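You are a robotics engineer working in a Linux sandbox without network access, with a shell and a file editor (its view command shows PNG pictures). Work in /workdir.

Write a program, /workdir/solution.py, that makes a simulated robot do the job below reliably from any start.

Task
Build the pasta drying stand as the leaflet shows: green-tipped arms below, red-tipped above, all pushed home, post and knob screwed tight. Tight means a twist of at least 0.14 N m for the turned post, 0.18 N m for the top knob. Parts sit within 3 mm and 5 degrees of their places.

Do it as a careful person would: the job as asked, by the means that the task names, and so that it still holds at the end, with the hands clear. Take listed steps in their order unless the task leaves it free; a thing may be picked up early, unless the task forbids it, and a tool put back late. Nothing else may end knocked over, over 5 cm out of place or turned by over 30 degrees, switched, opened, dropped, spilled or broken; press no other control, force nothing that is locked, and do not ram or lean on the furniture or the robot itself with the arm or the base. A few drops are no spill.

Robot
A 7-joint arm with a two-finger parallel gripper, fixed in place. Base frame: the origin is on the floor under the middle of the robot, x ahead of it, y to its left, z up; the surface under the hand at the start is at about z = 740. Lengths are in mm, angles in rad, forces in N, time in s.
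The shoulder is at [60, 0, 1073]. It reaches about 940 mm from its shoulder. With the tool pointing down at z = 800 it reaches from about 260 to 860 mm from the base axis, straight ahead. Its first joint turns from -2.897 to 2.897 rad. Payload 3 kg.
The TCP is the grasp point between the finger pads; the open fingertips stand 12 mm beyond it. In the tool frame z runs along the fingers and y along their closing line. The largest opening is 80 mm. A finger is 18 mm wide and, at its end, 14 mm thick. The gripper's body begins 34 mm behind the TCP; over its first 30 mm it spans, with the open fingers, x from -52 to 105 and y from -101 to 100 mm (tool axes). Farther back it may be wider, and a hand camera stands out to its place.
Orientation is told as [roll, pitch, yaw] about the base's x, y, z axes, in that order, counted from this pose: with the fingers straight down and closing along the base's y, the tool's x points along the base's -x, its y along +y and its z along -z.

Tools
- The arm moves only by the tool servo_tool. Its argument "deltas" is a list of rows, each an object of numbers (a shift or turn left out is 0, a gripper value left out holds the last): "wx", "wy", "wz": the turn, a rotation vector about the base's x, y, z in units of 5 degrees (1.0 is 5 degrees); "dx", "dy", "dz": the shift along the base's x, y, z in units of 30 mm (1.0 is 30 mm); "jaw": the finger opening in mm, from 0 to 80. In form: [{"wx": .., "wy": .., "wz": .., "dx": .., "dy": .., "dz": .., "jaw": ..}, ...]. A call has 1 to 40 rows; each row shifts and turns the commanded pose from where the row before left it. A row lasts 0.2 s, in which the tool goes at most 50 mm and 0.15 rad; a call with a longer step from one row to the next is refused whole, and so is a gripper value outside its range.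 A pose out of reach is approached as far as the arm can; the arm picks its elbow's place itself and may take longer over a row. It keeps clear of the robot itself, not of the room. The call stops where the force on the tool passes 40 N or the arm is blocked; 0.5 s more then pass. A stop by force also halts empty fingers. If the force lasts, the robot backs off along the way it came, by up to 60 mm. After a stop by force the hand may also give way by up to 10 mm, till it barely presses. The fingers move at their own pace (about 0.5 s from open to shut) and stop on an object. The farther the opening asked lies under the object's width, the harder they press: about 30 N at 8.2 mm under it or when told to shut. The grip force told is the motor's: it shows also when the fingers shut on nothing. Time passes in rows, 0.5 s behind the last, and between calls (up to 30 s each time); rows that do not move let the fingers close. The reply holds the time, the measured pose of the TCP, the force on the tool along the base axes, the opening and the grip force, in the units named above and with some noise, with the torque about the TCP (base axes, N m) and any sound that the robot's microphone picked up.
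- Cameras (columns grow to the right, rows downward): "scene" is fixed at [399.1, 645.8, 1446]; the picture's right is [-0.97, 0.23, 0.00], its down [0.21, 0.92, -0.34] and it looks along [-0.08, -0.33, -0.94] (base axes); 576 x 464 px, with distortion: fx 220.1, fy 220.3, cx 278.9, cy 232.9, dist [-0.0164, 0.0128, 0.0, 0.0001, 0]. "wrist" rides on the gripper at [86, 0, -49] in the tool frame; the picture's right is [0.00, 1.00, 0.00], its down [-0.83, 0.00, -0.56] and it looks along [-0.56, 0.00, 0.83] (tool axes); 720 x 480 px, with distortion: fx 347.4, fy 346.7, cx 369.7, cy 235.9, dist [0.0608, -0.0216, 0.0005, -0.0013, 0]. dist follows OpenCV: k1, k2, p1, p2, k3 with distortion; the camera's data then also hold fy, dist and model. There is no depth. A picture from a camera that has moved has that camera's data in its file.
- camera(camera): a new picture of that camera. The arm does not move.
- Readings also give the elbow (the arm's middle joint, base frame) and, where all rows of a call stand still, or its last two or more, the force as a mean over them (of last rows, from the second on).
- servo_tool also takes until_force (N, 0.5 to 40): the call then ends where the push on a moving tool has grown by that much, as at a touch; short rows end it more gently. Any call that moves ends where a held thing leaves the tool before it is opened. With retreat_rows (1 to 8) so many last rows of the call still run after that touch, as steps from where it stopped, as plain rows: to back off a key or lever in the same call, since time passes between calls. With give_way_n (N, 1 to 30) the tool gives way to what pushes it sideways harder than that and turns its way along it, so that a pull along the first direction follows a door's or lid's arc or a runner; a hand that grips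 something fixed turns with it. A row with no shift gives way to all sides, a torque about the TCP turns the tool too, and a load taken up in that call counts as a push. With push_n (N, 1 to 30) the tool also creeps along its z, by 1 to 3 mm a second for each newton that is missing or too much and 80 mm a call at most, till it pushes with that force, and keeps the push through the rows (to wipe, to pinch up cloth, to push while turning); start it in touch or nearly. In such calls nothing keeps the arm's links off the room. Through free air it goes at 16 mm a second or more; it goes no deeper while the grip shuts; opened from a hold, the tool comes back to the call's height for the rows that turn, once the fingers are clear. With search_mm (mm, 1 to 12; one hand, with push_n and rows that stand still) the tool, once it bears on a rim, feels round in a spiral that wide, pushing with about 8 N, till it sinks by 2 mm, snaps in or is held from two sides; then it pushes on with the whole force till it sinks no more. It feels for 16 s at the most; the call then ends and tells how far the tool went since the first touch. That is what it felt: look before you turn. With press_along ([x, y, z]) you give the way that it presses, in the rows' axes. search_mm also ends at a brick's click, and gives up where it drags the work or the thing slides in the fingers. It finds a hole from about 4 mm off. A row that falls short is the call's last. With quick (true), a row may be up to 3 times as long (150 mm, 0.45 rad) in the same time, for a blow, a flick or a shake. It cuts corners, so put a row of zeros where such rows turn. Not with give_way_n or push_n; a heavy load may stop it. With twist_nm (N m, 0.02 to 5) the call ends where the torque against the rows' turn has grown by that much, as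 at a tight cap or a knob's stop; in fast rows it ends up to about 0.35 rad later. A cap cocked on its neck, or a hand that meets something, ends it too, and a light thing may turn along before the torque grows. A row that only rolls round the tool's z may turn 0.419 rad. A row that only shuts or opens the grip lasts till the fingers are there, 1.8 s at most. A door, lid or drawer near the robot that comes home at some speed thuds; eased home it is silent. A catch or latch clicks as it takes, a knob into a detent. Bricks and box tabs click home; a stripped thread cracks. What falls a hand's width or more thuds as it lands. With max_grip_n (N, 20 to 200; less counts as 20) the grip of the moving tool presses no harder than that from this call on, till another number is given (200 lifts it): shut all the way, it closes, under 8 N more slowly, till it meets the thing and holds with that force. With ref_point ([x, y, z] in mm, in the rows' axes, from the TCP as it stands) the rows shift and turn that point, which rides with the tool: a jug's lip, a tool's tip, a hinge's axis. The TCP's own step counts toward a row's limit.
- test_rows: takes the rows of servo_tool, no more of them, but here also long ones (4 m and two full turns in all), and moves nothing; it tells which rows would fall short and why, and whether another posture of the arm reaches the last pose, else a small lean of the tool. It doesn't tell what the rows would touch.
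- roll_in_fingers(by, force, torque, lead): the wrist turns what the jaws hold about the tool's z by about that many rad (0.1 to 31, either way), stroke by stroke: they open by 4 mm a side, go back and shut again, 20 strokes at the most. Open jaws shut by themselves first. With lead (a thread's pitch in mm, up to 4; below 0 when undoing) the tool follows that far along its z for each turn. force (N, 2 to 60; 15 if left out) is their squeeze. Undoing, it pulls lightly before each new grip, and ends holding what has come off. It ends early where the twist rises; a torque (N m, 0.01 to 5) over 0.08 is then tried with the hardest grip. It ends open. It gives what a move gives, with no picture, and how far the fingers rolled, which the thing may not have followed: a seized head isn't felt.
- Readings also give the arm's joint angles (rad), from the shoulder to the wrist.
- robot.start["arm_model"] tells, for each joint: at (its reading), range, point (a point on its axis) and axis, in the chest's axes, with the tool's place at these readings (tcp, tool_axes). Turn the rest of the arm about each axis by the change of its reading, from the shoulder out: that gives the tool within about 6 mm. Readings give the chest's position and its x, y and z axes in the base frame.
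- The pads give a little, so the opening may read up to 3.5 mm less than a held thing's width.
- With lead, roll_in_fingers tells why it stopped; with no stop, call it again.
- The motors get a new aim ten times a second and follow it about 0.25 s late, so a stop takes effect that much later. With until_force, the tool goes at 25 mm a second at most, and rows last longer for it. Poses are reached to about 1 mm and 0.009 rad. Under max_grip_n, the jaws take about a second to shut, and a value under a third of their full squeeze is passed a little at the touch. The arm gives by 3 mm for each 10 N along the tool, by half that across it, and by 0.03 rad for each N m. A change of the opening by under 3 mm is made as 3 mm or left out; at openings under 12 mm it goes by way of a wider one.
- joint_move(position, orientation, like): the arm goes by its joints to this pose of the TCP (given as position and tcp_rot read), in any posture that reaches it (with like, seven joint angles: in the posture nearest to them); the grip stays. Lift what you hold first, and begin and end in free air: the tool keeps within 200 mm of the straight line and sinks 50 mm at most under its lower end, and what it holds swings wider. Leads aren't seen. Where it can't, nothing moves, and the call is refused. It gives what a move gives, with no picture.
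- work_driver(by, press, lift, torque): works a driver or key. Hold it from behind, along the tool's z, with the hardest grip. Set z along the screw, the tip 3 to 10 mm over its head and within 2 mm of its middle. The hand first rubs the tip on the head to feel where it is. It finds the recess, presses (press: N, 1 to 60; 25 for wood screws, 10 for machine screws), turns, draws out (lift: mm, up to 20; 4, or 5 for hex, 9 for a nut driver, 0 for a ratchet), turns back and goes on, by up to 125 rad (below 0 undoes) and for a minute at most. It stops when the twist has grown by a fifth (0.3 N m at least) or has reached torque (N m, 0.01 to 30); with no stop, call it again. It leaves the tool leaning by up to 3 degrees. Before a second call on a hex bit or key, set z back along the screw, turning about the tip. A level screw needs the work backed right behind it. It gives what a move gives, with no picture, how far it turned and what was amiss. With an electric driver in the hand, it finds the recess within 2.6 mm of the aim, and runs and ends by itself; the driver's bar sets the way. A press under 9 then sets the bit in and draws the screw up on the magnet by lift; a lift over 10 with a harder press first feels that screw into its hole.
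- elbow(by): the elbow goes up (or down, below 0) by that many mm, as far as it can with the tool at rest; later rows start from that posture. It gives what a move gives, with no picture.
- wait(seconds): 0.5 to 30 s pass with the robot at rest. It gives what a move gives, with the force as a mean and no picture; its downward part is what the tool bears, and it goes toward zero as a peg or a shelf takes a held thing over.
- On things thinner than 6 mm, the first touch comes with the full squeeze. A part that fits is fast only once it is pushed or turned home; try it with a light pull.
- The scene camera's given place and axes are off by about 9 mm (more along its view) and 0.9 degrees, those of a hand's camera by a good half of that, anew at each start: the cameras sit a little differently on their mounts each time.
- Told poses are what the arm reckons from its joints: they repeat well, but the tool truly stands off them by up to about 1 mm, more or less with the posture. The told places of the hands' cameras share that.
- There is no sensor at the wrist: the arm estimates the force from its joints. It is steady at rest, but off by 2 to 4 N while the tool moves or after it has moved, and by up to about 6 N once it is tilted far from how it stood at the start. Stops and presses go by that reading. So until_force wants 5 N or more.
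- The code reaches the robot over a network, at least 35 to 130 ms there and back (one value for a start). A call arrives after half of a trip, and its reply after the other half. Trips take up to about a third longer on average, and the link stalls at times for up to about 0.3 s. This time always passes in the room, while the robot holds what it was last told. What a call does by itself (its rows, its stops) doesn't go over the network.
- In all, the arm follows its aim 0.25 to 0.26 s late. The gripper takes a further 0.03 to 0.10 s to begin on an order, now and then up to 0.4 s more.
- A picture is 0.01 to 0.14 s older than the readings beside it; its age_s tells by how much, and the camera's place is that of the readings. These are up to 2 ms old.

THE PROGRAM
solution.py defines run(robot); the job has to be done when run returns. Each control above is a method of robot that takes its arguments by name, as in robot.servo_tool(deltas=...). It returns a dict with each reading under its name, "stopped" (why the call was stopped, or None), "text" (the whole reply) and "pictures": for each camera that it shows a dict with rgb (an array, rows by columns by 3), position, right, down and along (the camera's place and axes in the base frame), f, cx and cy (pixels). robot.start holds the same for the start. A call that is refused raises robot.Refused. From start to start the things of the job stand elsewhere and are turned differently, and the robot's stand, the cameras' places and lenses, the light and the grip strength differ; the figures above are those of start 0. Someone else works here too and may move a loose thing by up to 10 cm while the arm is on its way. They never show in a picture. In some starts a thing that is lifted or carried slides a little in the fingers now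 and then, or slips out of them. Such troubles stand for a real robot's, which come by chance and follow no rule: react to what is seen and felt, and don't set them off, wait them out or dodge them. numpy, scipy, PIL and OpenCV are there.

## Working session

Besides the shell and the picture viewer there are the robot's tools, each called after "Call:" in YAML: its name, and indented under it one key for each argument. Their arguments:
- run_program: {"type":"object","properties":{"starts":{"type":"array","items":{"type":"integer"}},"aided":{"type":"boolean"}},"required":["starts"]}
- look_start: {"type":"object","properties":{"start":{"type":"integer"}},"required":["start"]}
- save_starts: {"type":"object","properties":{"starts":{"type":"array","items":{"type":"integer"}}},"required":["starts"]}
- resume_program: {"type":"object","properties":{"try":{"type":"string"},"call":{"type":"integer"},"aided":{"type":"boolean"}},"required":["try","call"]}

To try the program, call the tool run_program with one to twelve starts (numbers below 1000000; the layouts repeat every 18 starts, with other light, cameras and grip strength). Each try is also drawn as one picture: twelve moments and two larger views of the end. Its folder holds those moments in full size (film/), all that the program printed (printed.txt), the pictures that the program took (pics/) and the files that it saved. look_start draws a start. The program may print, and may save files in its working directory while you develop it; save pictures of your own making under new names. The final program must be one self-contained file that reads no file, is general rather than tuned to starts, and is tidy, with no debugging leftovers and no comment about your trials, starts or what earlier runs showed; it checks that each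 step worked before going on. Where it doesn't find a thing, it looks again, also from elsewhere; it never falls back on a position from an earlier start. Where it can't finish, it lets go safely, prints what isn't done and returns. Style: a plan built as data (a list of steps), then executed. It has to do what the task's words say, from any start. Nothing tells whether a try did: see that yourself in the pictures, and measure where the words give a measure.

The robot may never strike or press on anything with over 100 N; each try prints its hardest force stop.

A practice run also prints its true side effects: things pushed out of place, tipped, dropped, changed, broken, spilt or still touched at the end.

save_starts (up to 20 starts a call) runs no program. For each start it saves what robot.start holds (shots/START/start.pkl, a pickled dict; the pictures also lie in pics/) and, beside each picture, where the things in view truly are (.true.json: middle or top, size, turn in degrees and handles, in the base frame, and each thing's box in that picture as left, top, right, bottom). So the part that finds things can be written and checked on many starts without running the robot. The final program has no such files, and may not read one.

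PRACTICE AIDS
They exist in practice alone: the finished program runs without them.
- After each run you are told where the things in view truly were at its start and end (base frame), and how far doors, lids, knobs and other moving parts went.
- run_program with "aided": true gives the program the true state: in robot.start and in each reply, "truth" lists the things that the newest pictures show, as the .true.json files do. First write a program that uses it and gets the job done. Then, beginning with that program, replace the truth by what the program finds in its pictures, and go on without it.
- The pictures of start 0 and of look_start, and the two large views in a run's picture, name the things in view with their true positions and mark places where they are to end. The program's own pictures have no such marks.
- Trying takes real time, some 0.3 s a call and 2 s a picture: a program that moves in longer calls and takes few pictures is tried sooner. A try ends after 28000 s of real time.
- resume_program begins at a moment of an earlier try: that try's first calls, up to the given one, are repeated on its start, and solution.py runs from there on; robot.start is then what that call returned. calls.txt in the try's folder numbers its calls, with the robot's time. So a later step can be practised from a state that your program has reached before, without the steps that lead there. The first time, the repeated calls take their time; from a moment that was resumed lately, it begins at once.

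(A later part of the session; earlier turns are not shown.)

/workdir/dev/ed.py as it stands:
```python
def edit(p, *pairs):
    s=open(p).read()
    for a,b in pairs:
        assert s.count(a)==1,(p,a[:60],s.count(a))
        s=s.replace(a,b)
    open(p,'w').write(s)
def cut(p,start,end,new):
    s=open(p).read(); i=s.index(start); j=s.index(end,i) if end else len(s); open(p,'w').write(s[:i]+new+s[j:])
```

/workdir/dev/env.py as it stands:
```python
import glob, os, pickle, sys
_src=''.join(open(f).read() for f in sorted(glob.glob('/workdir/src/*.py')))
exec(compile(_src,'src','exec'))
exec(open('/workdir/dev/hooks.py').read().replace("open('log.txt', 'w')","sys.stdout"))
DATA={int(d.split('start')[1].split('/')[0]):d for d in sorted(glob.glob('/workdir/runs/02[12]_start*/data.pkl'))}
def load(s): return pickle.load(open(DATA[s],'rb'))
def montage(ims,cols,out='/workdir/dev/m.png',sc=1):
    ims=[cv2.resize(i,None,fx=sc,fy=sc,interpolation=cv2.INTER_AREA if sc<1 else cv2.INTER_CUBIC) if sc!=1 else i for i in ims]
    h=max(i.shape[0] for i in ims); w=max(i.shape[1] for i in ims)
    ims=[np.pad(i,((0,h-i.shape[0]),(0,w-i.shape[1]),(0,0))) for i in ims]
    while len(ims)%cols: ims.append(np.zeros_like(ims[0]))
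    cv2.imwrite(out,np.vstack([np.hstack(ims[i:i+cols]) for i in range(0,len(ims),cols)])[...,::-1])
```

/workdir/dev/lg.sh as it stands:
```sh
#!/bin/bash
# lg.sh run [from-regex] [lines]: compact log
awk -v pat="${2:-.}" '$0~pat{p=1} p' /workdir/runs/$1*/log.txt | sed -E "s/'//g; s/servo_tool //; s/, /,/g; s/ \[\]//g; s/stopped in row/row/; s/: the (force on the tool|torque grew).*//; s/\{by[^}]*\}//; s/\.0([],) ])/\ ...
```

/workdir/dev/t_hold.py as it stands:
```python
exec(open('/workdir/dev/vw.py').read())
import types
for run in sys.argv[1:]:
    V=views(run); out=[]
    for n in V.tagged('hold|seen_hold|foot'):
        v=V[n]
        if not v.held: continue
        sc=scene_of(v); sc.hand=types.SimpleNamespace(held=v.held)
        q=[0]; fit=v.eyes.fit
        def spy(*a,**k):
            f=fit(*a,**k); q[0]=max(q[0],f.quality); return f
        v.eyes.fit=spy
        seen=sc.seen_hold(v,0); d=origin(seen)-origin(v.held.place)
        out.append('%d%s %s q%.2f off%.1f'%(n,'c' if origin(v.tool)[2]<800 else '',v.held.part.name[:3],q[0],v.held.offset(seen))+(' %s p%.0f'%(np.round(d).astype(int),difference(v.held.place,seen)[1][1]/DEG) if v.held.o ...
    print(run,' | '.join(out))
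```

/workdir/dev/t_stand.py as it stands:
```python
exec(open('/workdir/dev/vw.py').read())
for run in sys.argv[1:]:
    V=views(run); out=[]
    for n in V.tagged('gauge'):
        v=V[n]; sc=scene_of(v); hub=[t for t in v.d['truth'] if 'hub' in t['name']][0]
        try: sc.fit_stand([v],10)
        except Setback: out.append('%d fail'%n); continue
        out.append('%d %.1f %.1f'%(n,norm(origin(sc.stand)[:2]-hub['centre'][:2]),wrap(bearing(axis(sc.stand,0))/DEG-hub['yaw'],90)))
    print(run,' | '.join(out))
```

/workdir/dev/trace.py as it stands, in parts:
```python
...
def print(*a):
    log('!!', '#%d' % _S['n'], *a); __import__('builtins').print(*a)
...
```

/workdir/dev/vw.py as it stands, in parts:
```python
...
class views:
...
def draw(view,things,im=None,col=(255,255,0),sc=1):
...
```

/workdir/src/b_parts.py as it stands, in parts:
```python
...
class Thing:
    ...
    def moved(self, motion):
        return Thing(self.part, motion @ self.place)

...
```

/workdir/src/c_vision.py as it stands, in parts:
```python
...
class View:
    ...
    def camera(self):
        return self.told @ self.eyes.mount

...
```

Call:
run_program:
  starts: [0,1,4,5,8,9,10,11]
  aided: true

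```text
start 0: the program ran to its end; ended at 575 s after 296 calls; force stops 0; side effects: none; picture: runs/028_start0/film.png
truly, at the start (base frame, mm): marble foot middle [301.0, 513.0, 758.0], turned -36.0 degrees; arm hub middle [581.0, 514.0, 768.0], turned -119.0 degrees; long green-tipped arm middle [51.0, 819.0, 764.0], turned -45.0 degrees; long green-tipped arm middle [81.0, 789.0, 764.0], turned -45.0 degrees; long green-tipped arm middle [110.0, 759.0, 764.0], turned -45.0 degrees; long green-tipped arm middle [140.0, 730.0, 764.0], turned -45.0 degrees; short red-tipped arm middle [518.0, 352.0, 764.0], turned -45.0 degrees; short red-tipped arm middle [547.0, 322.0, 764.0], turned -45.0 degrees; short red-tipped arm middle [577.0, 293.0, 764.0], turned -45.0 degrees; short red-tipped arm middle [607.0, 263.0, 764.0], turned -45.0 degrees; turned post middle [117.0, 581.0, 758.0], turned -155.0 degrees; top knob middle [386.0, 687.0, 757.0], turned 18.0 degrees
truly, at the end (base frame, mm): marble foot middle [299.0, 513.0, 758.0], turned -35.0 degrees; arm hub middle [299.0, 513.0, 935.0], turned -40.0 degrees; long green-tipped arm middle [51.0, 819.0, 764.0], turned -45.0 degrees; long green-tipped arm middle [81.0, 789.0, 764.0], turned -45.0 degrees; long green-tipped arm middle [110.0, 759.0, 764.0], turned -45.0 degrees; long green-tipped arm middle [140.0, 730.0, 764.0], turned -45.0 degrees; short red-tipped arm middle [518.0, 352.0, 764.0], turned -45.0 degrees; short red-tipped arm middle [547.0, 322.0, 764.0], turned -45.0 degrees; short red-tipped arm middle [577.0, 293.0, 764.0], turned -45.0 degrees; short red-tipped arm middle [607.0, 263.0, 764.0], turned -45.0 degrees; turned post middle [299.0, 513.0, 869.0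], turned 133.0 degrees; top knob middle [386.0, 687.0, 757.0], turned 18.0 degrees
Setback in 'stand the post on the foot's stud': the post did not find its place
Setback in 'slide the hub onto the pin': the hub slipped out of the fingers
Setback in 'set the knob on the pin': there is no room for the hand
Setback in 'set the knob on the pin': there is no room for the hand
Setback in 'set the knob on the pin': there is no room for the hand
Setback in 'set the knob on the pin': there is no room for the hand
Setback in 'set the knob on the pin': there is no room for the hand
Not done: set the knob on the pin; screw the knob down; tighten the knob; make room round the stand; push green-tipped arm 1 home; push green-tipped arm 2 home; push green-tipped arm 3 home; push green-tipped arm 4 home; push red-tipped arm 1 home; push red-tipped arm 2 home; push red-tipped arm 3 home; push red-tipped arm 4 home; check that all the arms are still home

start 1: the program ran to its end; ended at 1067 s after 535 calls; force stops 1, the hardest at 60 N; side effects: none; picture: runs/028_start1/film.png
truly, at the start (base frame, mm): marble foot middle [242.0, 568.0, 758.0], turned 49.0 degrees; arm hub middle [383.0, 446.0, 768.0], turned 24.0 degrees; long green-tipped arm middle [121.0, 819.0, 764.0], turned -45.0 degrees; long green-tipped arm middle [151.0, 789.0, 764.0], turned -45.0 degrees; long green-tipped arm middle [181.0, 759.0, 764.0], turned -45.0 degrees; long green-tipped arm middle [211.0, 730.0, 764.0], turned -45.0 degrees; short red-tipped arm middle [588.0, 352.0, 764.0], turned -45.0 degrees; short red-tipped arm middle [618.0, 323.0, 764.0], turned -45.0 degrees; short red-tipped arm middle [648.0, 293.0, 764.0], turned -45.0 degrees; short red-tipped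 arm middle [677.0, 263.0, 764.0], turned -45.0 degrees; turned post middle [437.0, 691.0, 758.0], turned -60.0 degrees; top knob middle [412.0, 315.0, 757.0], turned -142.0 degrees
truly, at the end (base frame, mm): marble foot middle [262.0, 545.0, 758.0], turned 46.0 degrees; arm hub middle [262.0, 545.0, 935.0], turned 57.0 degrees; long green-tipped arm middle [185.0, 596.0, 921.0], turned 57.0 degrees; long green-tipped arm middle [313.0, 622.0, 921.0], turned -34.0 degrees; long green-tipped arm middle [211.0, 468.0, 921.0], turned 146.0 degrees; long green-tipped arm middle [339.0, 494.0, 921.0], turned -123.0 degrees; short red-tipped arm middle [248.0, 616.0, 943.0], turned 11.0 degrees; short red-tipped arm middle [191.0, 530.0, 943.0], turned 101.0 degrees; short red-tipped arm middle [333.0, 559.0, 943.0], turned -78.0 degrees; short red-tipped arm middle [276.0, 473.0, 943.0], turned -168.0 degrees; turned post middle [262.0, 545.0, 869.0], turned 150.0 degrees; top knob middle [262.0, 545.0, 980.0], turned -130.0 degrees
The stand is built.

start 4: the program ran to its end; ended at 438 s after 223 calls; force stops 0; side effects: pasta hub on the floor; picture: runs/028_start4/film.png
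truly, at the start (base frame, mm): marble foot middle [241.0, 442.0, 758.0], turned -18.0 degrees; arm hub middle [458.0, 430.0, 768.0], turned -33.0 degrees; long green-tipped arm middle [15.0, 783.0, 764.0], turned -45.0 degrees; long green-tipped arm middle [45.0, 754.0, 764.0], turned -45.0 degrees; long green-tipped arm middle [75.0, 724.0, 764.0], turned -45.0 degrees; long green-tipped arm middle [105.0, 694.0, 764.0], turned -45.0 degrees; short red-tipped arm middle [482.0, 317.0, 764.0], turned -45.0 degrees; short red-tipped arm middle [512.0, 287.0, 764.0], turned -45.0 degrees; short red-tipped arm middle [542.0, 257.0, 764.0], turned -45.0 degrees; short red-tipped arm middle [571.0, 228.0, 764.0], turned -45.0 degrees; turned post middle [173.0, 665.0, 758.0], turned -129.0 degrees; top knob middle [628.0, 351.0, 757.0], turned 162.0 degrees
truly, at the end (base frame, mm): marble foot middle [240.0, 440.0, 758.0], turned -16.0 degrees; long green-tipped arm middle [15.0, 783.0, 764.0], turned -45.0 degrees; long green-tipped arm middle [45.0, 754.0, 764.0], turned -45.0 degrees; long green-tipped arm middle [75.0, 724.0, 764.0], turned -45.0 degrees; long green-tipped arm middle [105.0, 694.0, 764.0], turned -45.0 degrees; short red-tipped arm middle [482.0, 317.0, 764.0], turned -45.0 degrees; short red-tipped arm middle [512.0, 287.0, 764.0], turned -45.0 degrees; short red-tipped arm middle [542.0, 257.0, 764.0], turned -45.0 degrees; short red-tipped arm middle [571.0, 228.0, 764.0], turned -45.0 degrees; turned post middle [240.0, 440.0, 869.0], turned 10.0 degrees; top knob middle [628.0, 351.0, 757.0], turned 162.0 degrees
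Setback in 'slide the hub onto the pin': the hub is not on the stand
Setback in 'slide the hub onto the pin': there is no room for the hand
Setback in 'slide the hub onto the pin': no hub is to be seen
Setback in 'slide the hub onto the pin': no hub is to be seen
Setback in 'slide the hub onto the pin': no hub is to be seen
Not done: slide the hub onto the pin; set the knob on the pin; screw the knob down; tighten the knob; make room round the stand; push green-tipped arm 1 home; push green-tipped arm 2 home; push green-tipped arm 3 home; push green-tipped arm 4 home; push red-tipped arm 1 home; push red-tipped arm 2 home; push red-tipped arm 3 home; push red-tipped arm 4 home; check that all the arms are still home

start 5: the program ran to its end; ended at 53 s after 42 calls; force stops 0; side effects: none; picture: runs/028_start5/film.png
truly, at the start (base frame, mm): marble foot middle [238.0, 551.0, 758.0], turned 163.0 degrees; arm hub middle [272.0, 339.0, 768.0], turned 73.0 degrees; long green-tipped arm middle [-20.0, 819.0, 764.0], turned -45.0 degrees; long green-tipped arm middle [10.0, 789.0, 764.0], turned -45.0 degrees; long green-tipped arm middle [40.0, 759.0, 764.0], turned -45.0 degrees; long green-tipped arm middle [69.0, 730.0, 764.0], turned -45.0 degrees; short red-tipped arm middle [447.0, 352.0, 764.0], turned -45.0 degrees; short red-tipped arm middle [477.0, 322.0, 764.0], turned -45.0 degrees; short red-tipped arm middle [506.0, 293.0, 764.0], turned -45.0 degrees; short red-tipped arm middle [536.0, 263.0, 764.0], turned -45.0 degrees; turned post middle [120.0, 663.0, 758.0], turned 27.0 degrees; top knob middle [438.0, 553.0, 757.0], turned -134.0 degrees
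truly, at the end (base frame, mm): marble foot middle [238.0, 551.0, 758.0], turned 163.0 degrees; arm hub middle [272.0, 339.0, 768.0], turned 73.0 degrees; long green-tipped arm middle [-20.0, 819.0, 764.0], turned -45.0 degrees; long green-tipped arm middle [10.0, 789.0, 764.0], turned -45.0 degrees; long green-tipped arm middle [40.0, 759.0, 764.0], turned -45.0 degrees; long green-tipped arm middle [69.0, 730.0, 764.0], turned -45.0 degrees; short red-tipped arm middle [447.0, 352.0, 764.0], turned -45.0 degrees; short red-tipped arm middle [477.0, 322.0, 764.0], turned -45.0 degrees; short red-tipped arm middle [506.0, 293.0, 764.0], turned -45.0 degrees; short red-tipped arm middle [536.0, 263.0, 764.0], turned -45.0 degrees; turned post middle [120.0, 663.0, 758.0], turned 27.0 degrees; top knob middle [438.0, 553.0, 757.0], turned -134.0 degrees
Setback in 'find the parts': the foot or the leaflet is not to be seen
Setback in 'find the parts': the foot or the leaflet is not to be seen
Setback in 'find the parts': the foot or the leaflet is not to be seen
Setback in 'find the parts': the foot or the leaflet is not to be seen
Setback in 'find the parts': the foot or the leaflet is not to be seen
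Not done: find the parts; stand the post on the foot's stud; screw the post down by its pin; tighten the post; slide the hub onto the pin; set the knob on the pin; screw the knob down; tighten the knob; make room round the stand; push green-tipped arm 1 home; push green-tipped arm 2 home; push green-tipped arm 3 home; push green-tipped arm 4 home; push red-tipped arm 1 home; push red-tipped arm 2 home; push red-tipped arm 3 home; push red-tipped arm 4 home; check that all the arms are still home

start 8: the program ran to its end; ended at 485 s after 279 calls; force stops 0; side effects: none; picture: runs/028_start8/film.png
truly, at the start (base frame, mm): marble foot middle [450.0, 328.0, 758.0], turned 142.0 degrees; arm hub middle [591.0, 153.0, 768.0], turned -8.0 degrees; long green-tipped arm middle [565.0, 643.0, 764.0], turned -90.0 degrees; long green-tipped arm middle [565.0, 601.0, 764.0], turned -90.0 degrees; long green-tipped arm middle [565.0, 559.0, 764.0], turned -90.0 degrees; long green-tipped arm middle [565.0, 517.0, 764.0], turned -90.0 degrees; short red-tipped arm middle [565.0, -17.0, 764.0], turned -90.0 degrees; short red-tipped arm middle [565.0, -59.0, 764.0], turned -90.0 degrees; short red-tipped arm middle [565.0, -101.0, 764.0], turned -90.0 degrees; short red-tipped arm middle [565.0, -143.0, 764.0], turned -90.0 degrees; turned post middle [653.0, 463.0, 758.0], turned 179.0 degrees; top knob middle [666.0, 80.0, 757.0], turned -18.0 degrees
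truly, at the end (base frame, mm): marble foot middle [445.0, 325.0, 758.0], turned 138.0 degrees; arm hub middle [593.0, 155.0, 768.0], turned -8.0 degrees; long green-tipped arm middle [565.0, 643.0, 764.0], turned -90.0 degrees; long green-tipped arm middle [565.0, 601.0, 764.0], turned -90.0 degrees; long green-tipped arm middle [565.0, 559.0, 764.0], turned -90.0 degrees; long green-tipped arm middle [565.0, 517.0, 764.0], turned -90.0 degrees; short red-tipped arm middle [565.0, -17.0, 764.0], turned -90.0 degrees; short red-tipped arm middle [565.0, -59.0, 764.0], turned -90.0 degrees; short red-tipped arm middle [565.0, -101.0, 764.0], turned -90.0 degrees; short red-tipped arm middle [565.0, -143.0, 764.0], turned -90.0 degrees; turned post middle [445.0, 325.0, 869.0], turned -23.0 degrees; top knob middle [666.0, 80.0, 757.0], turned -18.0 degrees; leaflet middle [886.0, 188.0, 873.0], turned -90.0 degrees
Setback in 'slide the hub onto the pin': the hub does not sit in the fingers as it should
Setback in 'slide the hub onto the pin': the hub does not sit in the fingers as it should
Setback in 'slide the hub onto the pin': the hub does not sit in the fingers as it should
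Setback in 'slide the hub onto the pin': the hub does not sit in the fingers as it should
Setback in 'slide the hub onto the pin': the hub does not sit in the fingers as it should
Not done: slide the hub onto the pin; set the knob on the pin; screw the knob down; tighten the knob; make room round the stand; push green-tipped arm 1 home; push green-tipped arm 2 home; push green-tipped arm 3 home; push green-tipped arm 4 home; push red-tipped arm 1 home; push red-tipped arm 2 home; push red-tipped arm 3 home; push red-tipped arm 4 home; check that all the arms are still home

start 9: the program ran to its end; ended at 1064 s after 529 calls; force stops 0; side effects: none; picture: runs/028_start9/film.png
truly, at the start (base frame, mm): marble foot middle [325.0, 458.0, 758.0], turned 136.0 degrees; arm hub middle [578.0, 557.0, 768.0], turned -74.0 degrees; long green-tipped arm middle [157.0, 784.0, 764.0], turned -45.0 degrees; long green-tipped arm middle [187.0, 754.0, 764.0], turned -45.0 degrees; long green-tipped arm middle [216.0, 724.0, 764.0], turned -45.0 degrees; long green-tipped arm middle [246.0, 694.0, 764.0], turned -45.0 degrees; short red-tipped arm middle [624.0, 317.0, 764.0], turned -45.0 degrees; short red-tipped arm middle [653.0, 287.0, 764.0], turned -45.0 degrees; short red-tipped arm middle [683.0, 258.0, 764.0], turned -45.0 degrees; short red-tipped arm middle [713.0, 228.0, 764.0], turned -45.0 degrees; turned post middle [437.0, 635.0, 758.0], turned -10.0 degrees; top knob middle [514.0, 312.0, 757.0], turned -138.0 degrees
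truly, at the end (base frame, mm): marble foot middle [324.0, 459.0, 758.0], turned 138.0 degrees; arm hub middle [323.0, 459.0, 935.0], turned -40.0 degrees; long green-tipped arm middle [252.0, 518.0, 921.0], turned 50.0 degrees; long green-tipped arm middle [383.0, 530.0, 921.0], turned -40.0 degrees; long green-tipped arm middle [264.0, 388.0, 921.0], turned 140.0 degrees; long green-tipped arm middle [395.0, 398.0, 921.0], turned -130.0 degrees; short red-tipped arm middle [251.0, 451.0, 943.0], turned 96.0 degrees; short red-tipped arm middle [317.0, 531.0, 943.0], turned 5.0 degrees; short red-tipped arm middle [330.0, 386.0, 943.0], turned -175.0 degrees; short red-tipped arm middle [396.0, 465.0, 943.0], turned -85.0 degrees; turned post middle [324.0, 459.0, 869.0], turned 137.0 degrees; top knob middle [324.0, 459.0, 980.0], turned -112.0 degrees
Setback in 'slide the hub onto the pin': the fingers met something
The stand is built.

start 10: the program ran to its end; ended at 503 s after 284 calls; force stops 0; side effects: none; picture: runs/028_start10/film.png
truly, at the start (base frame, mm): marble foot middle [327.0, 364.0, 758.0], turned -35.0 degrees; arm hub middle [382.0, 542.0, 768.0], turned -57.0 degrees; long green-tipped arm middle [122.0, 748.0, 764.0], turned -45.0 degrees; long green-tipped arm middle [151.0, 718.0, 764.0], turned -45.0 degrees; long green-tipped arm middle [181.0, 689.0, 764.0], turned -45.0 degrees; long green-tipped arm middle [211.0, 659.0, 764.0], turned -45.0 degrees; short red-tipped arm middle [588.0, 281.0, 764.0], turned -45.0 degrees; short red-tipped arm middle [618.0, 252.0, 764.0], turned -45.0 degrees; short red-tipped arm middle [648.0, 222.0, 764.0], turned -45.0 degrees; short red-tipped arm middle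 [677.0, 192.0, 764.0], turned -45.0 degrees; turned post middle [313.0, 588.0, 758.0], turned -132.0 degrees; top knob middle [550.0, 355.0, 757.0], turned 43.0 degrees
truly, at the end (base frame, mm): marble foot middle [325.0, 364.0, 758.0], turned -34.0 degrees; arm hub middle [449.0, 476.0, 768.0], turned -55.0 degrees; long green-tipped arm middle [122.0, 748.0, 764.0], turned -45.0 degrees; long green-tipped arm middle [151.0, 718.0, 764.0], turned -45.0 degrees; long green-tipped arm middle [181.0, 689.0, 764.0], turned -45.0 degrees; long green-tipped arm middle [211.0, 659.0, 764.0], turned -45.0 degrees; short red-tipped arm middle [588.0, 281.0, 764.0], turned -45.0 degrees; short red-tipped arm middle [618.0, 252.0, 764.0], turned -45.0 degrees; short red-tipped arm middle [648.0, 222.0, 764.0], turned -45.0 degrees; short red-tipped arm middle [677.0, 192.0, 764.0], turned -45.0 degrees; turned post middle [325.0, 364.0, 869.0], turned 115.0 degrees; top knob middle [550.0, 355.0, 757.0], turned 43.0 degrees; leaflet middle [573.0, 770.0, 873.0], turned -49.0 degrees
Setback in 'slide the hub onto the pin': the fingers closed to 0 mm on a thing 58 mm wide
Setback in 'slide the hub onto the pin': the hub does not sit in the fingers as it should
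Setback in 'slide the hub onto the pin': the hub does not sit in the fingers as it should
Setback in 'slide the hub onto the pin': the hub does not sit in the fingers as it should
Setback in 'slide the hub onto the pin': the hub does not sit in the fingers as it should
Not done: slide the hub onto the pin; set the knob on the pin; screw the knob down; tighten the knob; make room round the stand; push green-tipped arm 1 home; push green-tipped arm 2 home; push green-tipped arm 3 home; push green-tipped arm 4 home; push red-tipped arm 1 home; push red-tipped arm 2 home; push red-tipped arm 3 home; push red-tipped arm 4 home; check that all the arms are still home

start 11: the program ran to its end; ended at 58 s after 44 calls; force stops 0; side effects: none; picture: runs/028_start11/film.png
truly, at the start (base frame, mm): marble foot middle [264.0, 479.0, 758.0], turned -133.0 degrees; arm hub middle [371.0, 398.0, 768.0], turned 41.0 degrees; long green-tipped arm middle [86.0, 783.0, 764.0], turned -45.0 degrees; long green-tipped arm middle [116.0, 754.0, 764.0], turned -45.0 degrees; long green-tipped arm middle [146.0, 724.0, 764.0], turned -45.0 degrees; long green-tipped arm middle [175.0, 694.0, 764.0], turned -45.0 degrees; short red-tipped arm middle [553.0, 317.0, 764.0], turned -45.0 degrees; short red-tipped arm middle [583.0, 287.0, 764.0], turned -45.0 degrees; short red-tipped arm middle [612.0, 258.0, 764.0], turned -45.0 degrees; short red-tipped arm middle [642.0, 228.0, 764.0], turned -45.0 degrees; turned post middle [187.0, 632.0, 758.0], turned -161.0 degrees; top knob middle [514.0, 430.0, 757.0], turned -161.0 degrees
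truly, at the end (base frame, mm): marble foot middle [264.0, 479.0, 758.0], turned -133.0 degrees; arm hub middle [371.0, 398.0, 768.0], turned 41.0 degrees; long green-tipped arm middle [86.0, 783.0, 764.0], turned -45.0 degrees; long green-tipped arm middle [116.0, 754.0, 764.0], turned -45.0 degrees; long green-tipped arm middle [146.0, 724.0, 764.0], turned -45.0 degrees; long green-tipped arm middle [175.0, 694.0, 764.0], turned -45.0 degrees; short red-tipped arm middle [553.0, 317.0, 764.0], turned -45.0 degrees; short red-tipped arm middle [583.0, 287.0, 764.0], turned -45.0 degrees; short red-tipped arm middle [612.0, 258.0, 764.0], turned -45.0 degrees; short red-tipped arm middle [642.0, 228.0, 764.0], turned -45.0 degrees; turned post middle [187.0, 632.0, 758.0], turned -161.0 degrees; top knob middle [514.0, 430.0, 757.0], turned -161.0 degrees
Setback in 'find the parts': the foot or the leaflet is not to be seen
Setback in 'find the parts': the foot or the leaflet is not to be seen
Setback in 'find the parts': the foot or the leaflet is not to be seen
Setback in 'find the parts': the foot or the leaflet is not to be seen
Setback in 'find the parts': the foot or the leaflet is not to be seen
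Not done: find the parts; stand the post on the foot's stud; screw the post down by its pin; tighten the post; slide the hub onto the pin; set the knob on the pin; screw the knob down; tighten the knob; make room round the stand; push green-tipped arm 1 home; push green-tipped arm 2 home; push green-tipped arm 3 home; push green-tipped arm 4 home; push red-tipped arm 1 home; push red-tipped arm 2 home; push red-tipped arm 3 home; push red-tipped arm 4 home; check that all the arms are still home
```

```bash
cd /workdir
W=200 dev/lg.sh 028_start4 '== slide the hub' 30; echo; W=200 dev/lg.sh 028_start0 '== stand the post' 16;  W=200 dev/lg.sh 028_start0 '== slide the hub' 18; echo;  W=200 dev/lg.sh 028_start10 '== slide the hub' 14; W=200 dev/lg.sh 028_start8 '== slide the hub' 5; W=200 dev/lg.sh 028_start5 . 4; W=200 dev/lg.sh 028_start11 . 4
```

```text
== slide the hub onto the pin #118 t 275.9
 locate #120 hub {da:0.69} moved [0.4,0,0] err [1.2,-0.8,0] yaw -44.9 tilt 0.0/0
 hold #135 {da:0.74} end [0.6,-0,38.7] seen [-0.3,-0.3,39.1] pitch 0.3 err [0.6,-0,-1.1] yaw 44.9 tilt 0.6/1 gap 57.8 23.2
 foot #135 {br:0.95} shift [0.2,0.1] err [0.7,0.2,0] tilt 0.0/0 F [1.8,-0.7,-1.7]
 #144 {until_force:6} p [240,442.1,945.9] F [1.2,-0.9,0.3] T [-0.16,-0.06,0.05] gap 57.8 row 5
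 #148 {} p [239.2,441.9,1109] F [1.1,-0.3,-3.4] T [-0.33,-0.13,-0.19] gap 79.7  [heard:thud,thud]
 #149 joint_move {} p [113.2,469.7,1071.9] F [1.8,0.1,-2.6] T [-0.13,0.33,-0.07] gap 79.7  [heard:thud]
 stand 3 {st:0.52,br:1,da:0.02,wo:1.0} [240.8,440.1] err [-659.2,431.1,906] yaw 33.2 tilt 0.0/90
 inspect [0.6,0.7,-0.5] foot -16 post-foot 26 knob-post 152 hub -171.0
 x confirm_top #154 {da:0.02}
!! #154 Setback in slide the hub onto the pin:the hub is not on the stand
 sweep [(56,0.65),(88,0.42),(25,0.45)]
 stand 3 {st:0.65,br:1,wo:1.0} [240.8,440.2] err [0.8,0.2,-0.5] tilt 0.0/0
 inspect  foot -16 post-foot 26 knob-post 152 hub -171.0
 examine #178 hub {da:0.12} [569.3,588.9,769] err [-330.7,579.9,740] yaw -9 tilt 90.0/90
 survey:foot [0.8,0.2,0]; gree [0.4,-0.9,0] yaw -0.0; gree [0.8,-1.2,0] yaw -0.1; gree [1.5,-1.1,0] yaw 0.1; gree [1.1,-1.6,0] yaw -0.0; red- [-0.4,-0.5,0] yaw -0.0; red- [0,-0.8,0] yaw -0.1; red- [0.
!! #178 Setback in slide the hub onto the pin:there is no room for the hand
 sweep [(76,0.51),(108,0.36),(45,0.57),(13,0.43)]
 stand 3 {st:0.73,br:0.99,wo:0.99} [240.9,440.1] err [0.9,0.1,-0.5] tilt 0.0/0
 inspect  foot -16 post-foot 26 knob-post 152 hub -171.0
 survey:foot [0.9,0.1,0]; gree [2,-0.4,0] yaw -0.1; gree [1.4,-0.1,0] yaw -0.1; gree [0.4,-0.6,0] yaw -0.3; gree [1.4,-0.8,0] yaw -0.2; red- [0.8,-1.1,0] yaw -0.0; red- [0.5,-1,0] yaw 0.1; red- [0,-0.
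!! #194 Setback in slide the hub onto the pin:no hub is to be seen
 sweep [(68,0.58),(99,0.36),(36,0.54),(5,0.38)]
 stand 3 {st:0.71,br:1,wo:0.99} [240.7,440] err [0.7,0,-0.5] tilt 0.0/0
 inspect  foot -16 post-foot 26 knob-post 152 hub -171.0
 survey:foot [0.7,0,0]; gree [0.9,-1.1,0] yaw -0.4; gree [0.4,-0.9,0] yaw -0.4; gree [1.5,-0.7,0] yaw -0.1; gree [0.2,-0.5,0] yaw -0.1; red- [0.3,-1,0] yaw -0.0; red- [0.2,-1,0] yaw -0.3; red- [-0.4,-
!! #209 Setback in slide the hub onto the pin:no hub is to be seen
 sweep [(56,0.65),(88,0.42),(25,0.45)]
 stand 3 {st:0.68,br:0.99,wo:0.99} [240.7,440] err [0.7,-0,-0.5] tilt 0.0/0
 inspect  foot -16 post-foot 26 knob-post 152 hub -171.0

== stand the post on the foots stud #21 t 27.0
 locate #23 post {st:0.84,wo:0.95} moved [-0.6,0.4,0] err [-0.4,0.3,0] yaw 0.3 tilt 90.0/90
 hold #28 {st:0.83,wo:0.68} end [-100.1,-0,0.1] seen [-100,-0.4,-0] pitch -0.3 err [-0.5,-0.3,-0.4] yaw -89.9 tilt 90.3/90 gap 27.2 30.2
 hold #35 {st:0.85,wo:0.75} end [-100.1,-0,0.1] seen [-123.1,-0.5,0] pitch 2.2 err [-1.8,2.1,-0.3] tilt 2.1/1 gap 27.5 29.7
!! #73 Setback in stand the post on the foots stud:the post did not find its place
 sweep [(53,0.6),(85,0.33),(22,0.32)]
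 stand 3 {br:0.98} [301.2,513.5] err [0.2,0.5,0] tilt 0.0/0
 inspect  foot -36 post-foot 89 knob-post -35 hub -119.0
 survey:foot [0.2,0.5,0]; gree [0.6,-0.3,0] yaw 0.1; gree [0.4,-0.9,0] yaw 0.4; gree [0.4,-1,0] yaw -0.1; gree [-0.2,-0.6,0] yaw -0.1; red- [-1,-0,0] yaw -0.2; red- [-0.2,0.3,0] yaw -0.2; red- [-0.9,-
 hold #87 {st:0.84,wo:0.79} end [-123.1,-0.5,0] seen [-121.9,-0.2,-6.3] pitch -2.4 err [1.9,-1.2,0.5] tilt 2.6/3 gap 27.5 30.0
 #96 {until_force:6} p [306.5,509.1,889.7] F [2.4,-2.4,-1] T [-0.03,0.29,0.45] gap 27.5 row 3
 stand 3 {st:0.79,br:1,wo:0.98} [301,513.3] err [-0,0.3,-0.5] tilt 0.0/0
 inspect  foot -36 post-foot 165 knob-post -111 hub -119.0
 top post {st:0.81,wo:0.97} over seat 4.6 err [-0,0.3,-0.5] tilt 0.0/0
== screw the post down by its pin #106 t 180.4
 foot #108 {br:1.0} shift [-0.1,0.1] err [-0.1,0.4,0] tilt 0.0/0 F [0.5,-0.2,-0.3]
== slide the hub onto the pin #167 t 368.9
 locate #169 hub {da:0.74} moved [0.5,-0.2,0] err [0.2,-0.4,0] yaw 44.2 tilt 0.0/0
 #182 joint_move {} p [395.2,516.9,1116.9] F [-1.1,-0.1,1.2] T [-0.14,-0.04,0.07] gap 0 the held thing left the tool; the comman [heard:thud]
!! #182 Setback in slide the hub onto the pin:the hub slipped out of the fingers
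 sweep [(74,0.54),(105,0.34),(42,0.6),(11,0.39)]
 stand 3 {st:0.79,br:1,wo:0.98} [299.3,513] err [0.3,0,-0.5] tilt 0.0/0
 inspect  foot -35 post-foot 168 knob-post -115 hub -47.0
 examine #203 hub {da:0.87} [559.8,461.4,769] err [-0.2,-0.6,0] yaw -43 tilt 90.0/90
 survey:foot [0.3,0,0]; gree [0.3,-0.2,0] yaw 0.1; gree [-0.2,-1.2,0] yaw -0.0; gree [-0.2,-0.4,0] yaw 0.0; gree [-0,-1.2,0] yaw -0.1; red- [-1.3,-0.8,0] yaw -0.0; red- [-0.2,-0,0] yaw 0.0; red- [-1.1
 locate #205 hub {da:0.72} moved [-0.6,1.5,0] err [-0.8,0.8,0] yaw -43 tilt 90.0/90
 hold #220 {da:0.79} end [-38,0,-0.1] seen [-40.3,0.3,2.5] pitch -0.6 err [-2.3,2.3,-0.3] yaw 0.3 tilt 0.6/1 gap 58.2 29.6
 #223 {until_force:8} p [299.2,512.9,956.4] F [-4.6,3.7,3] T [-0.66,-0.04,0.07] gap 58.2 row 16
 #224 {until_force:6} p [299.5,512.6,955.9] F [-4.3,4.6,-0.4] T [-0.43,0.13,-0.09] gap 58.2 row 3
 stand 3 {st:0.52,br:1,da:0.8,wo:0.97} [299.3,513.2] err [0.3,0.2,0] yaw 0.3 tilt 0.0/0
 inspect [3.2,3.1,3.7] foot -35 post-foot 168 knob-post -115 hub -40.0
 top hub {da:0.8} over seat -0.4 err [0.3,0.2,0] yaw 0.3 tilt 0.0/0
== set the knob on the pin #237 t 476.1
!! #237 Setback in set the knob on the pin:there is no room for the hand

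== slide the hub onto the pin #114 t 266.0
 locate #116 hub {da:0.64} moved [-0.5,-0,0] err [-1.4,-0.1,0] yaw -0.5 tilt 0.0/0
!! #127 Setback in slide the hub onto the pin:the fingers closed to 0 mm on a thing 58 mm wide
 sweep [(43,0.61),(74,0.48),(11,0.39)]
 stand 3 {st:0.74,br:1,wo:0.96} [324.8,364.4] err [-0.2,0.4,-0.5] tilt 0.0/0
 inspect  foot -34 post-foot 149 knob-post -72 hub -55.0
 examine #147 hub {da:0.89} [449.3,477.7,768] err [-0.7,0.7,0] yaw 0.1 tilt 0.0/0
 survey:foot [-0.2,0.4,0]; gree [-1.6,-1,0] yaw 0.2; gree [-1.2,-1.2,0] yaw 0.2; gree [-0.9,-0.5,0] yaw 0.2; gree [-1.5,-1.1,0] yaw 0.0; red- [-0.9,0.9,0] yaw 0.1; red- [-1.3,0.7,0] yaw 0.1; red- [-1,
 locate #149 hub {da:0.71} moved [0.1,-0.1,0] err [-0.6,0.6,0] yaw -0.1 tilt 0.0/0
 x seen_hold #163 {da:0.57}
!! #163 Setback in slide the hub onto the pin:the hub does not sit in the fingers as it should
 sweep [(63,0.59),(94,0.38),(31,0.57),(0,0.37)]
 stand 3 {st:0.78,br:1,wo:0.97} [324.5,364.4] err [-0.5,0.4,-0.5] tilt 0.0/0
 inspect  foot -34 post-foot 149 knob-post -72 hub -55.0
== slide the hub onto the pin #125 t 276.7
 locate #127 hub {da:0.68} moved [0.2,-0.3,0] err [0.5,-0.3,0] yaw -44.5 tilt 0.0/0
 x seen_hold #140 {da:0.23}
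!! #140 Setback in slide the hub onto the pin:the hub does not sit in the fingers as it should
 sweep [(29,0.48),(60,0.33),(-3,0.5),(-34,0.33)]
== find the parts #0 t 0.0
 sweep [(58,0.58),(90,0.41),(27,0.4)]
!! #7 Setback in find the parts:the foot or the leaflet is not to be seen
 sweep [(15,0.37),(47,0.55),(78,0.48),(110,0.34)]
== find the parts #0 t 0.0
 sweep [(73,0.49),(104,0.31),(42,0.58),(10,0.39)]
!! #9 Setback in find the parts:the foot or the leaflet is not to be seen
 sweep [(-1,0.32),(30,0.49),(62,0.56),(93,0.36)]
```

```bash
cd /workdir && sed -n 134,150p runs/028_start4/calls.txt | tr '\n' ';'; ls runs/028_start4/film; cat > dev/x.py <<'E'
exec(open('/workdir/dev/vw.py').read())
ims=[]
for run,ns in (('028_start4',(135,150)),('028_start8',(140,)),('028_start10',(163,))):
    V=views(run)
    for n in ns:
        v=V[n]; im=draw(v,([v.held.moved(v.tool)] if v.held else [])+v.standing); ims.append(im)
        print(run,n,[(t['name'],t['centre'],t['yaw'],t['tilt']) for t in v.d['truth'] if 'hub' in t['name'] or 'post' in t['name']])
        if v.held: ims.append((np.dstack([v.maps['wood'],v.maps['dark'],v.maps['table']])*255).astype(np.uint8))
montage(ims,4,sc=0.55)
E
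python3 dev/x.py
```

```text
134 295.2 s servo_tool;135 295.3 s camera;136 296.6 s servo_tool;137 297.3 s servo_tool;138 298.1 s servo_tool;139 298.9 s servo_tool;140 299.7 s servo_tool;141 300.5 s servo_tool;142 302.0 s servo_tool;143 305.8 s servo_tool;144 307.4 s servo_tool;145 308.3 s servo_tool;146 309.7 s servo_tool;147 310.5 s servo_tool;148 312.1 s servo_tool;149 317.9 s joint_move;150 318.0 s camera;00_0s.png
01_16s.png
02_44s.png
03_56s.png
04_75s.png
05_96s.png
06_208s.png
07_247s.png
08_290s.png
09_324s.png
10_382s.png
11_438s.png
028_start4 135 [('arm hub', [239.0, 443.0, 1038.0], 8.0, 1), ('turned post', [240.0, 442.0, 869.0], 10.0, 0)]
028_start4 150 [('arm hub', [900.0, 9.0, 29.0], -171.0, 90), ('turned post', [240.0, 440.0, 869.0], 10.0, 0)]
028_start8 140 [('arm hub', [444.0, 325.0, 1037.0], 25.0, 0), ('turned post', [445.0, 325.0, 869.0], -23.0, 0)]
028_start10 163 [('arm hub', [326.0, 364.0, 1038.0], -51.0, 0), ('turned post', [325.0, 364.0, 869.0], 115.0, 0)]
```

View /workdir/dev/m.png

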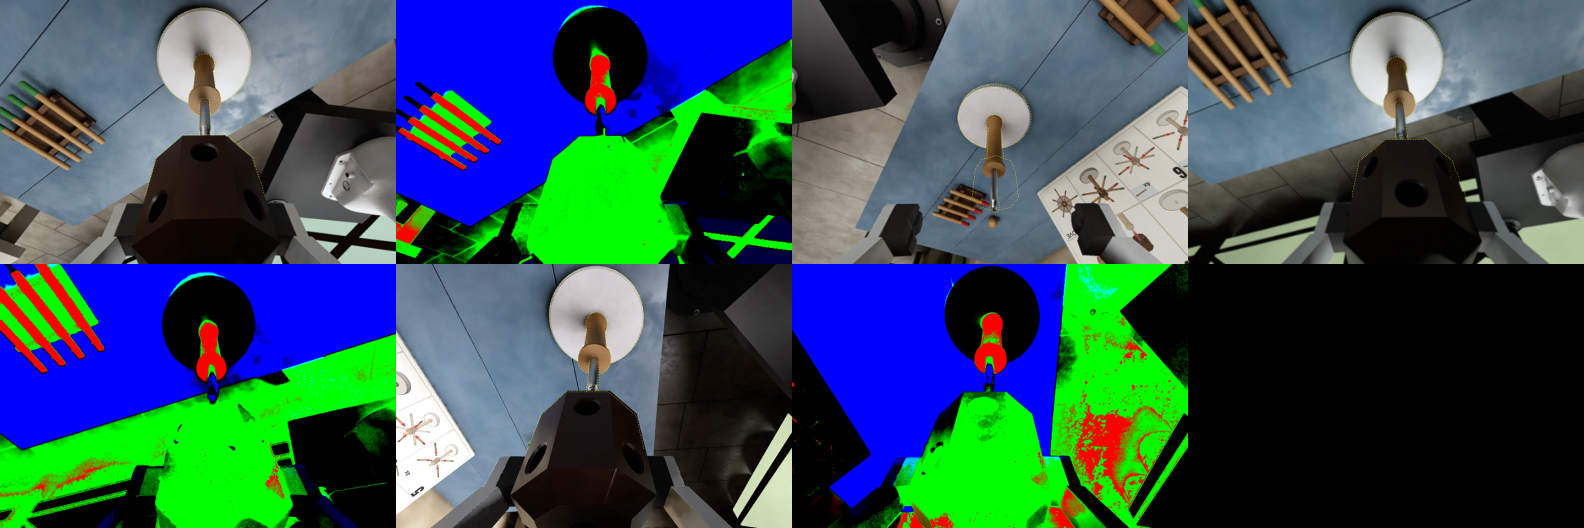

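```bash
cd /workdir && cat > solution.py <<'E'
import numpy as np
def run(robot):
    def show(tag, r):
        p = robot.camera(camera='wrist')
        print(tag, r['position'], r['tcp_rot'], 'F', r['wrist_force'], 'gap', r['finger_gap'], r['finger_force'], r['stopped'], [(t['name'][-4:], t['centre'], t['yaw'], t['tilt']) for t in p['truth'] if t['name'][-4:] in (' hub', 'post', 'foot')])
    show('start', robot.start)
    show('open', robot.servo_tool(deltas=[dict(jaw=80)]))
    for k in range(4):
        show('up', robot.servo_tool(deltas=[dict(dz=17.5 / 30)]))
E
```

```text
(no output)
```

Call:
resume_program:
  try: "028_start4"
  call: 144
  aided: true

```text
start 4: the program ran to its end; ended at 312 s after 11 calls; force stops 0; side effects: none; picture: runs/029_start4/film.png
truly, at the start (base frame, mm): marble foot middle [241.0, 442.0, 758.0], turned -18.0 degrees; arm hub middle [458.0, 430.0, 768.0], turned -33.0 degrees; long green-tipped arm middle [15.0, 783.0, 764.0], turned -45.0 degrees; long green-tipped arm middle [45.0, 754.0, 764.0], turned -45.0 degrees; long green-tipped arm middle [75.0, 724.0, 764.0], turned -45.0 degrees; long green-tipped arm middle [105.0, 694.0, 764.0], turned -45.0 degrees; short red-tipped arm middle [482.0, 317.0, 764.0], turned -45.0 degrees; short red-tipped arm middle [512.0, 287.0, 764.0], turned -45.0 degrees; short red-tipped arm middle [542.0, 257.0, 764.0], turned -45.0 degrees; short red-tipped arm middle [571.0, 228.0, 764.0], turned -45.0 degrees; turned post middle [173.0, 665.0, 758.0], turned -129.0 degrees; top knob middle [628.0, 351.0, 757.0], turned 162.0 degrees
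truly, at the end (base frame, mm): marble foot middle [240.0, 440.0, 758.0], turned -16.0 degrees; arm hub middle [240.0, 440.0, 935.0], turned 5.0 degrees; long green-tipped arm middle [15.0, 783.0, 764.0], turned -45.0 degrees; long green-tipped arm middle [45.0, 754.0, 764.0], turned -45.0 degrees; long green-tipped arm middle [75.0, 724.0, 764.0], turned -45.0 degrees; long green-tipped arm middle [105.0, 694.0, 764.0], turned -45.0 degrees; short red-tipped arm middle [482.0, 317.0, 764.0], turned -45.0 degrees; short red-tipped arm middle [512.0, 287.0, 764.0], turned -45.0 degrees; short red-tipped arm middle [542.0, 257.0, 764.0], turned -45.0 degrees; short red-tipped arm middle [571.0, 228.0, 764.0], turned -45.0 degrees; turned post middle [240.0, 440.0, 869.0], turned 10.0 degrees; top knob middle [628.0, 351.0, 757.0], turned 162.0 degrees; leaflet middle [460.0, 731.0, 873.0], turned -48.0 degrees
start [239.8, 441.9, 945.8] [0.004, 0.002, -3.005] F [1.2, -0.9, 0.3] gap 57.8 23.7 stopped in row 5: the force on the tool changed by as much as was asked; the commanded pose now lies on the row's line, as far along as the tool got [('foot', [240.0, 442.0, 758.0], -16.0, 0), (' hub', [240.0, 442.0, 935.0], 8.0, 1), ('post', [240.0, 442.0, 869.0], 10.0, 0)]
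open [239.7, 443.9, 947.4] [0.005, 0.004, -3.003] F [1.8, 4.8, 1.7] gap 78.5 0.1 None [('foot', [240.0, 441.0, 761.0], -16.0, 2), (' hub', [241.0, 434.0, 938.0], 8.0, 2), ('post', [240.0, 437.0, 872.0], 10.0, 2)]
up [239.6, 443.2, 962.8] [0.0, 0.001, -3.006] F [1.5, 4.1, -5.7] gap 78.7 0.0 None [('foot', [240.0, 440.0, 761.0], -16.0, 2), (' hub', [241.0, 433.0, 953.0], 8.0, 2), ('post', [240.0, 436.0, 871.0], 10.0, 2)]
up [240.6, 442.2, 980.8] [-0.002, 0.001, -3.006] F [1.9, -0.8, -3.0] gap 79.7 0.0 None [('foot', [240.0, 440.0, 758.0], -16.0, 0), (' hub', [240.0, 440.0, 935.0], 5.0, 0), ('post', [240.0, 440.0, 869.0], 10.0, 0)]
up [240.2, 441.9, 998.2] [0.002, 0.001, -3.006] F [-0.1, -2.4, -2.0] gap 79.7 0.1 None [('foot', [240.0, 440.0, 758.0], -16.0, 0), (' hub', [240.0, 440.0, 935.0], 5.0, 0), ('post', [240.0, 440.0, 869.0], 10.0, 0)]
up [240.3, 441.7, 1015.6] [0.002, 0.001, -3.006] F [2.7, -0.1, -3.3] gap 79.7 0.1 None [('foot', [240.0, 440.0, 758.0], -16.0, 0), (' hub', [240.0, 440.0, 935.0], 5.0, 0), ('post', [240.0, 440.0, 869.0], 10.0, 0)]
```

```bash
cd /workdir && ls runs/029_start4/pics | tail -22 | tr '\n' ' '; cat > dev/x.py <<'E'
exec(open('/workdir/dev/vw.py').read())
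fs=sorted(glob.glob('/workdir/runs/029_start4/pics/*wrist.png'))[-6:]
ims=[cv2.imread(f)[...,::-1] for f in fs[:4]]
ims=[(255*(i/255.)**0.55).astype(np.uint8)[200:] for i in ims]
montage(ims,2,sc=1.1)
E
python3 dev/x.py
```

```text
170_wrist.json 170_wrist.png 172_wrist.json 172_wrist.png 174_wrist.json 174_wrist.png 176_wrist.json 176_wrist.png 178_wrist.json 178_wrist.png 180_wrist.json 180_wrist.png 
```

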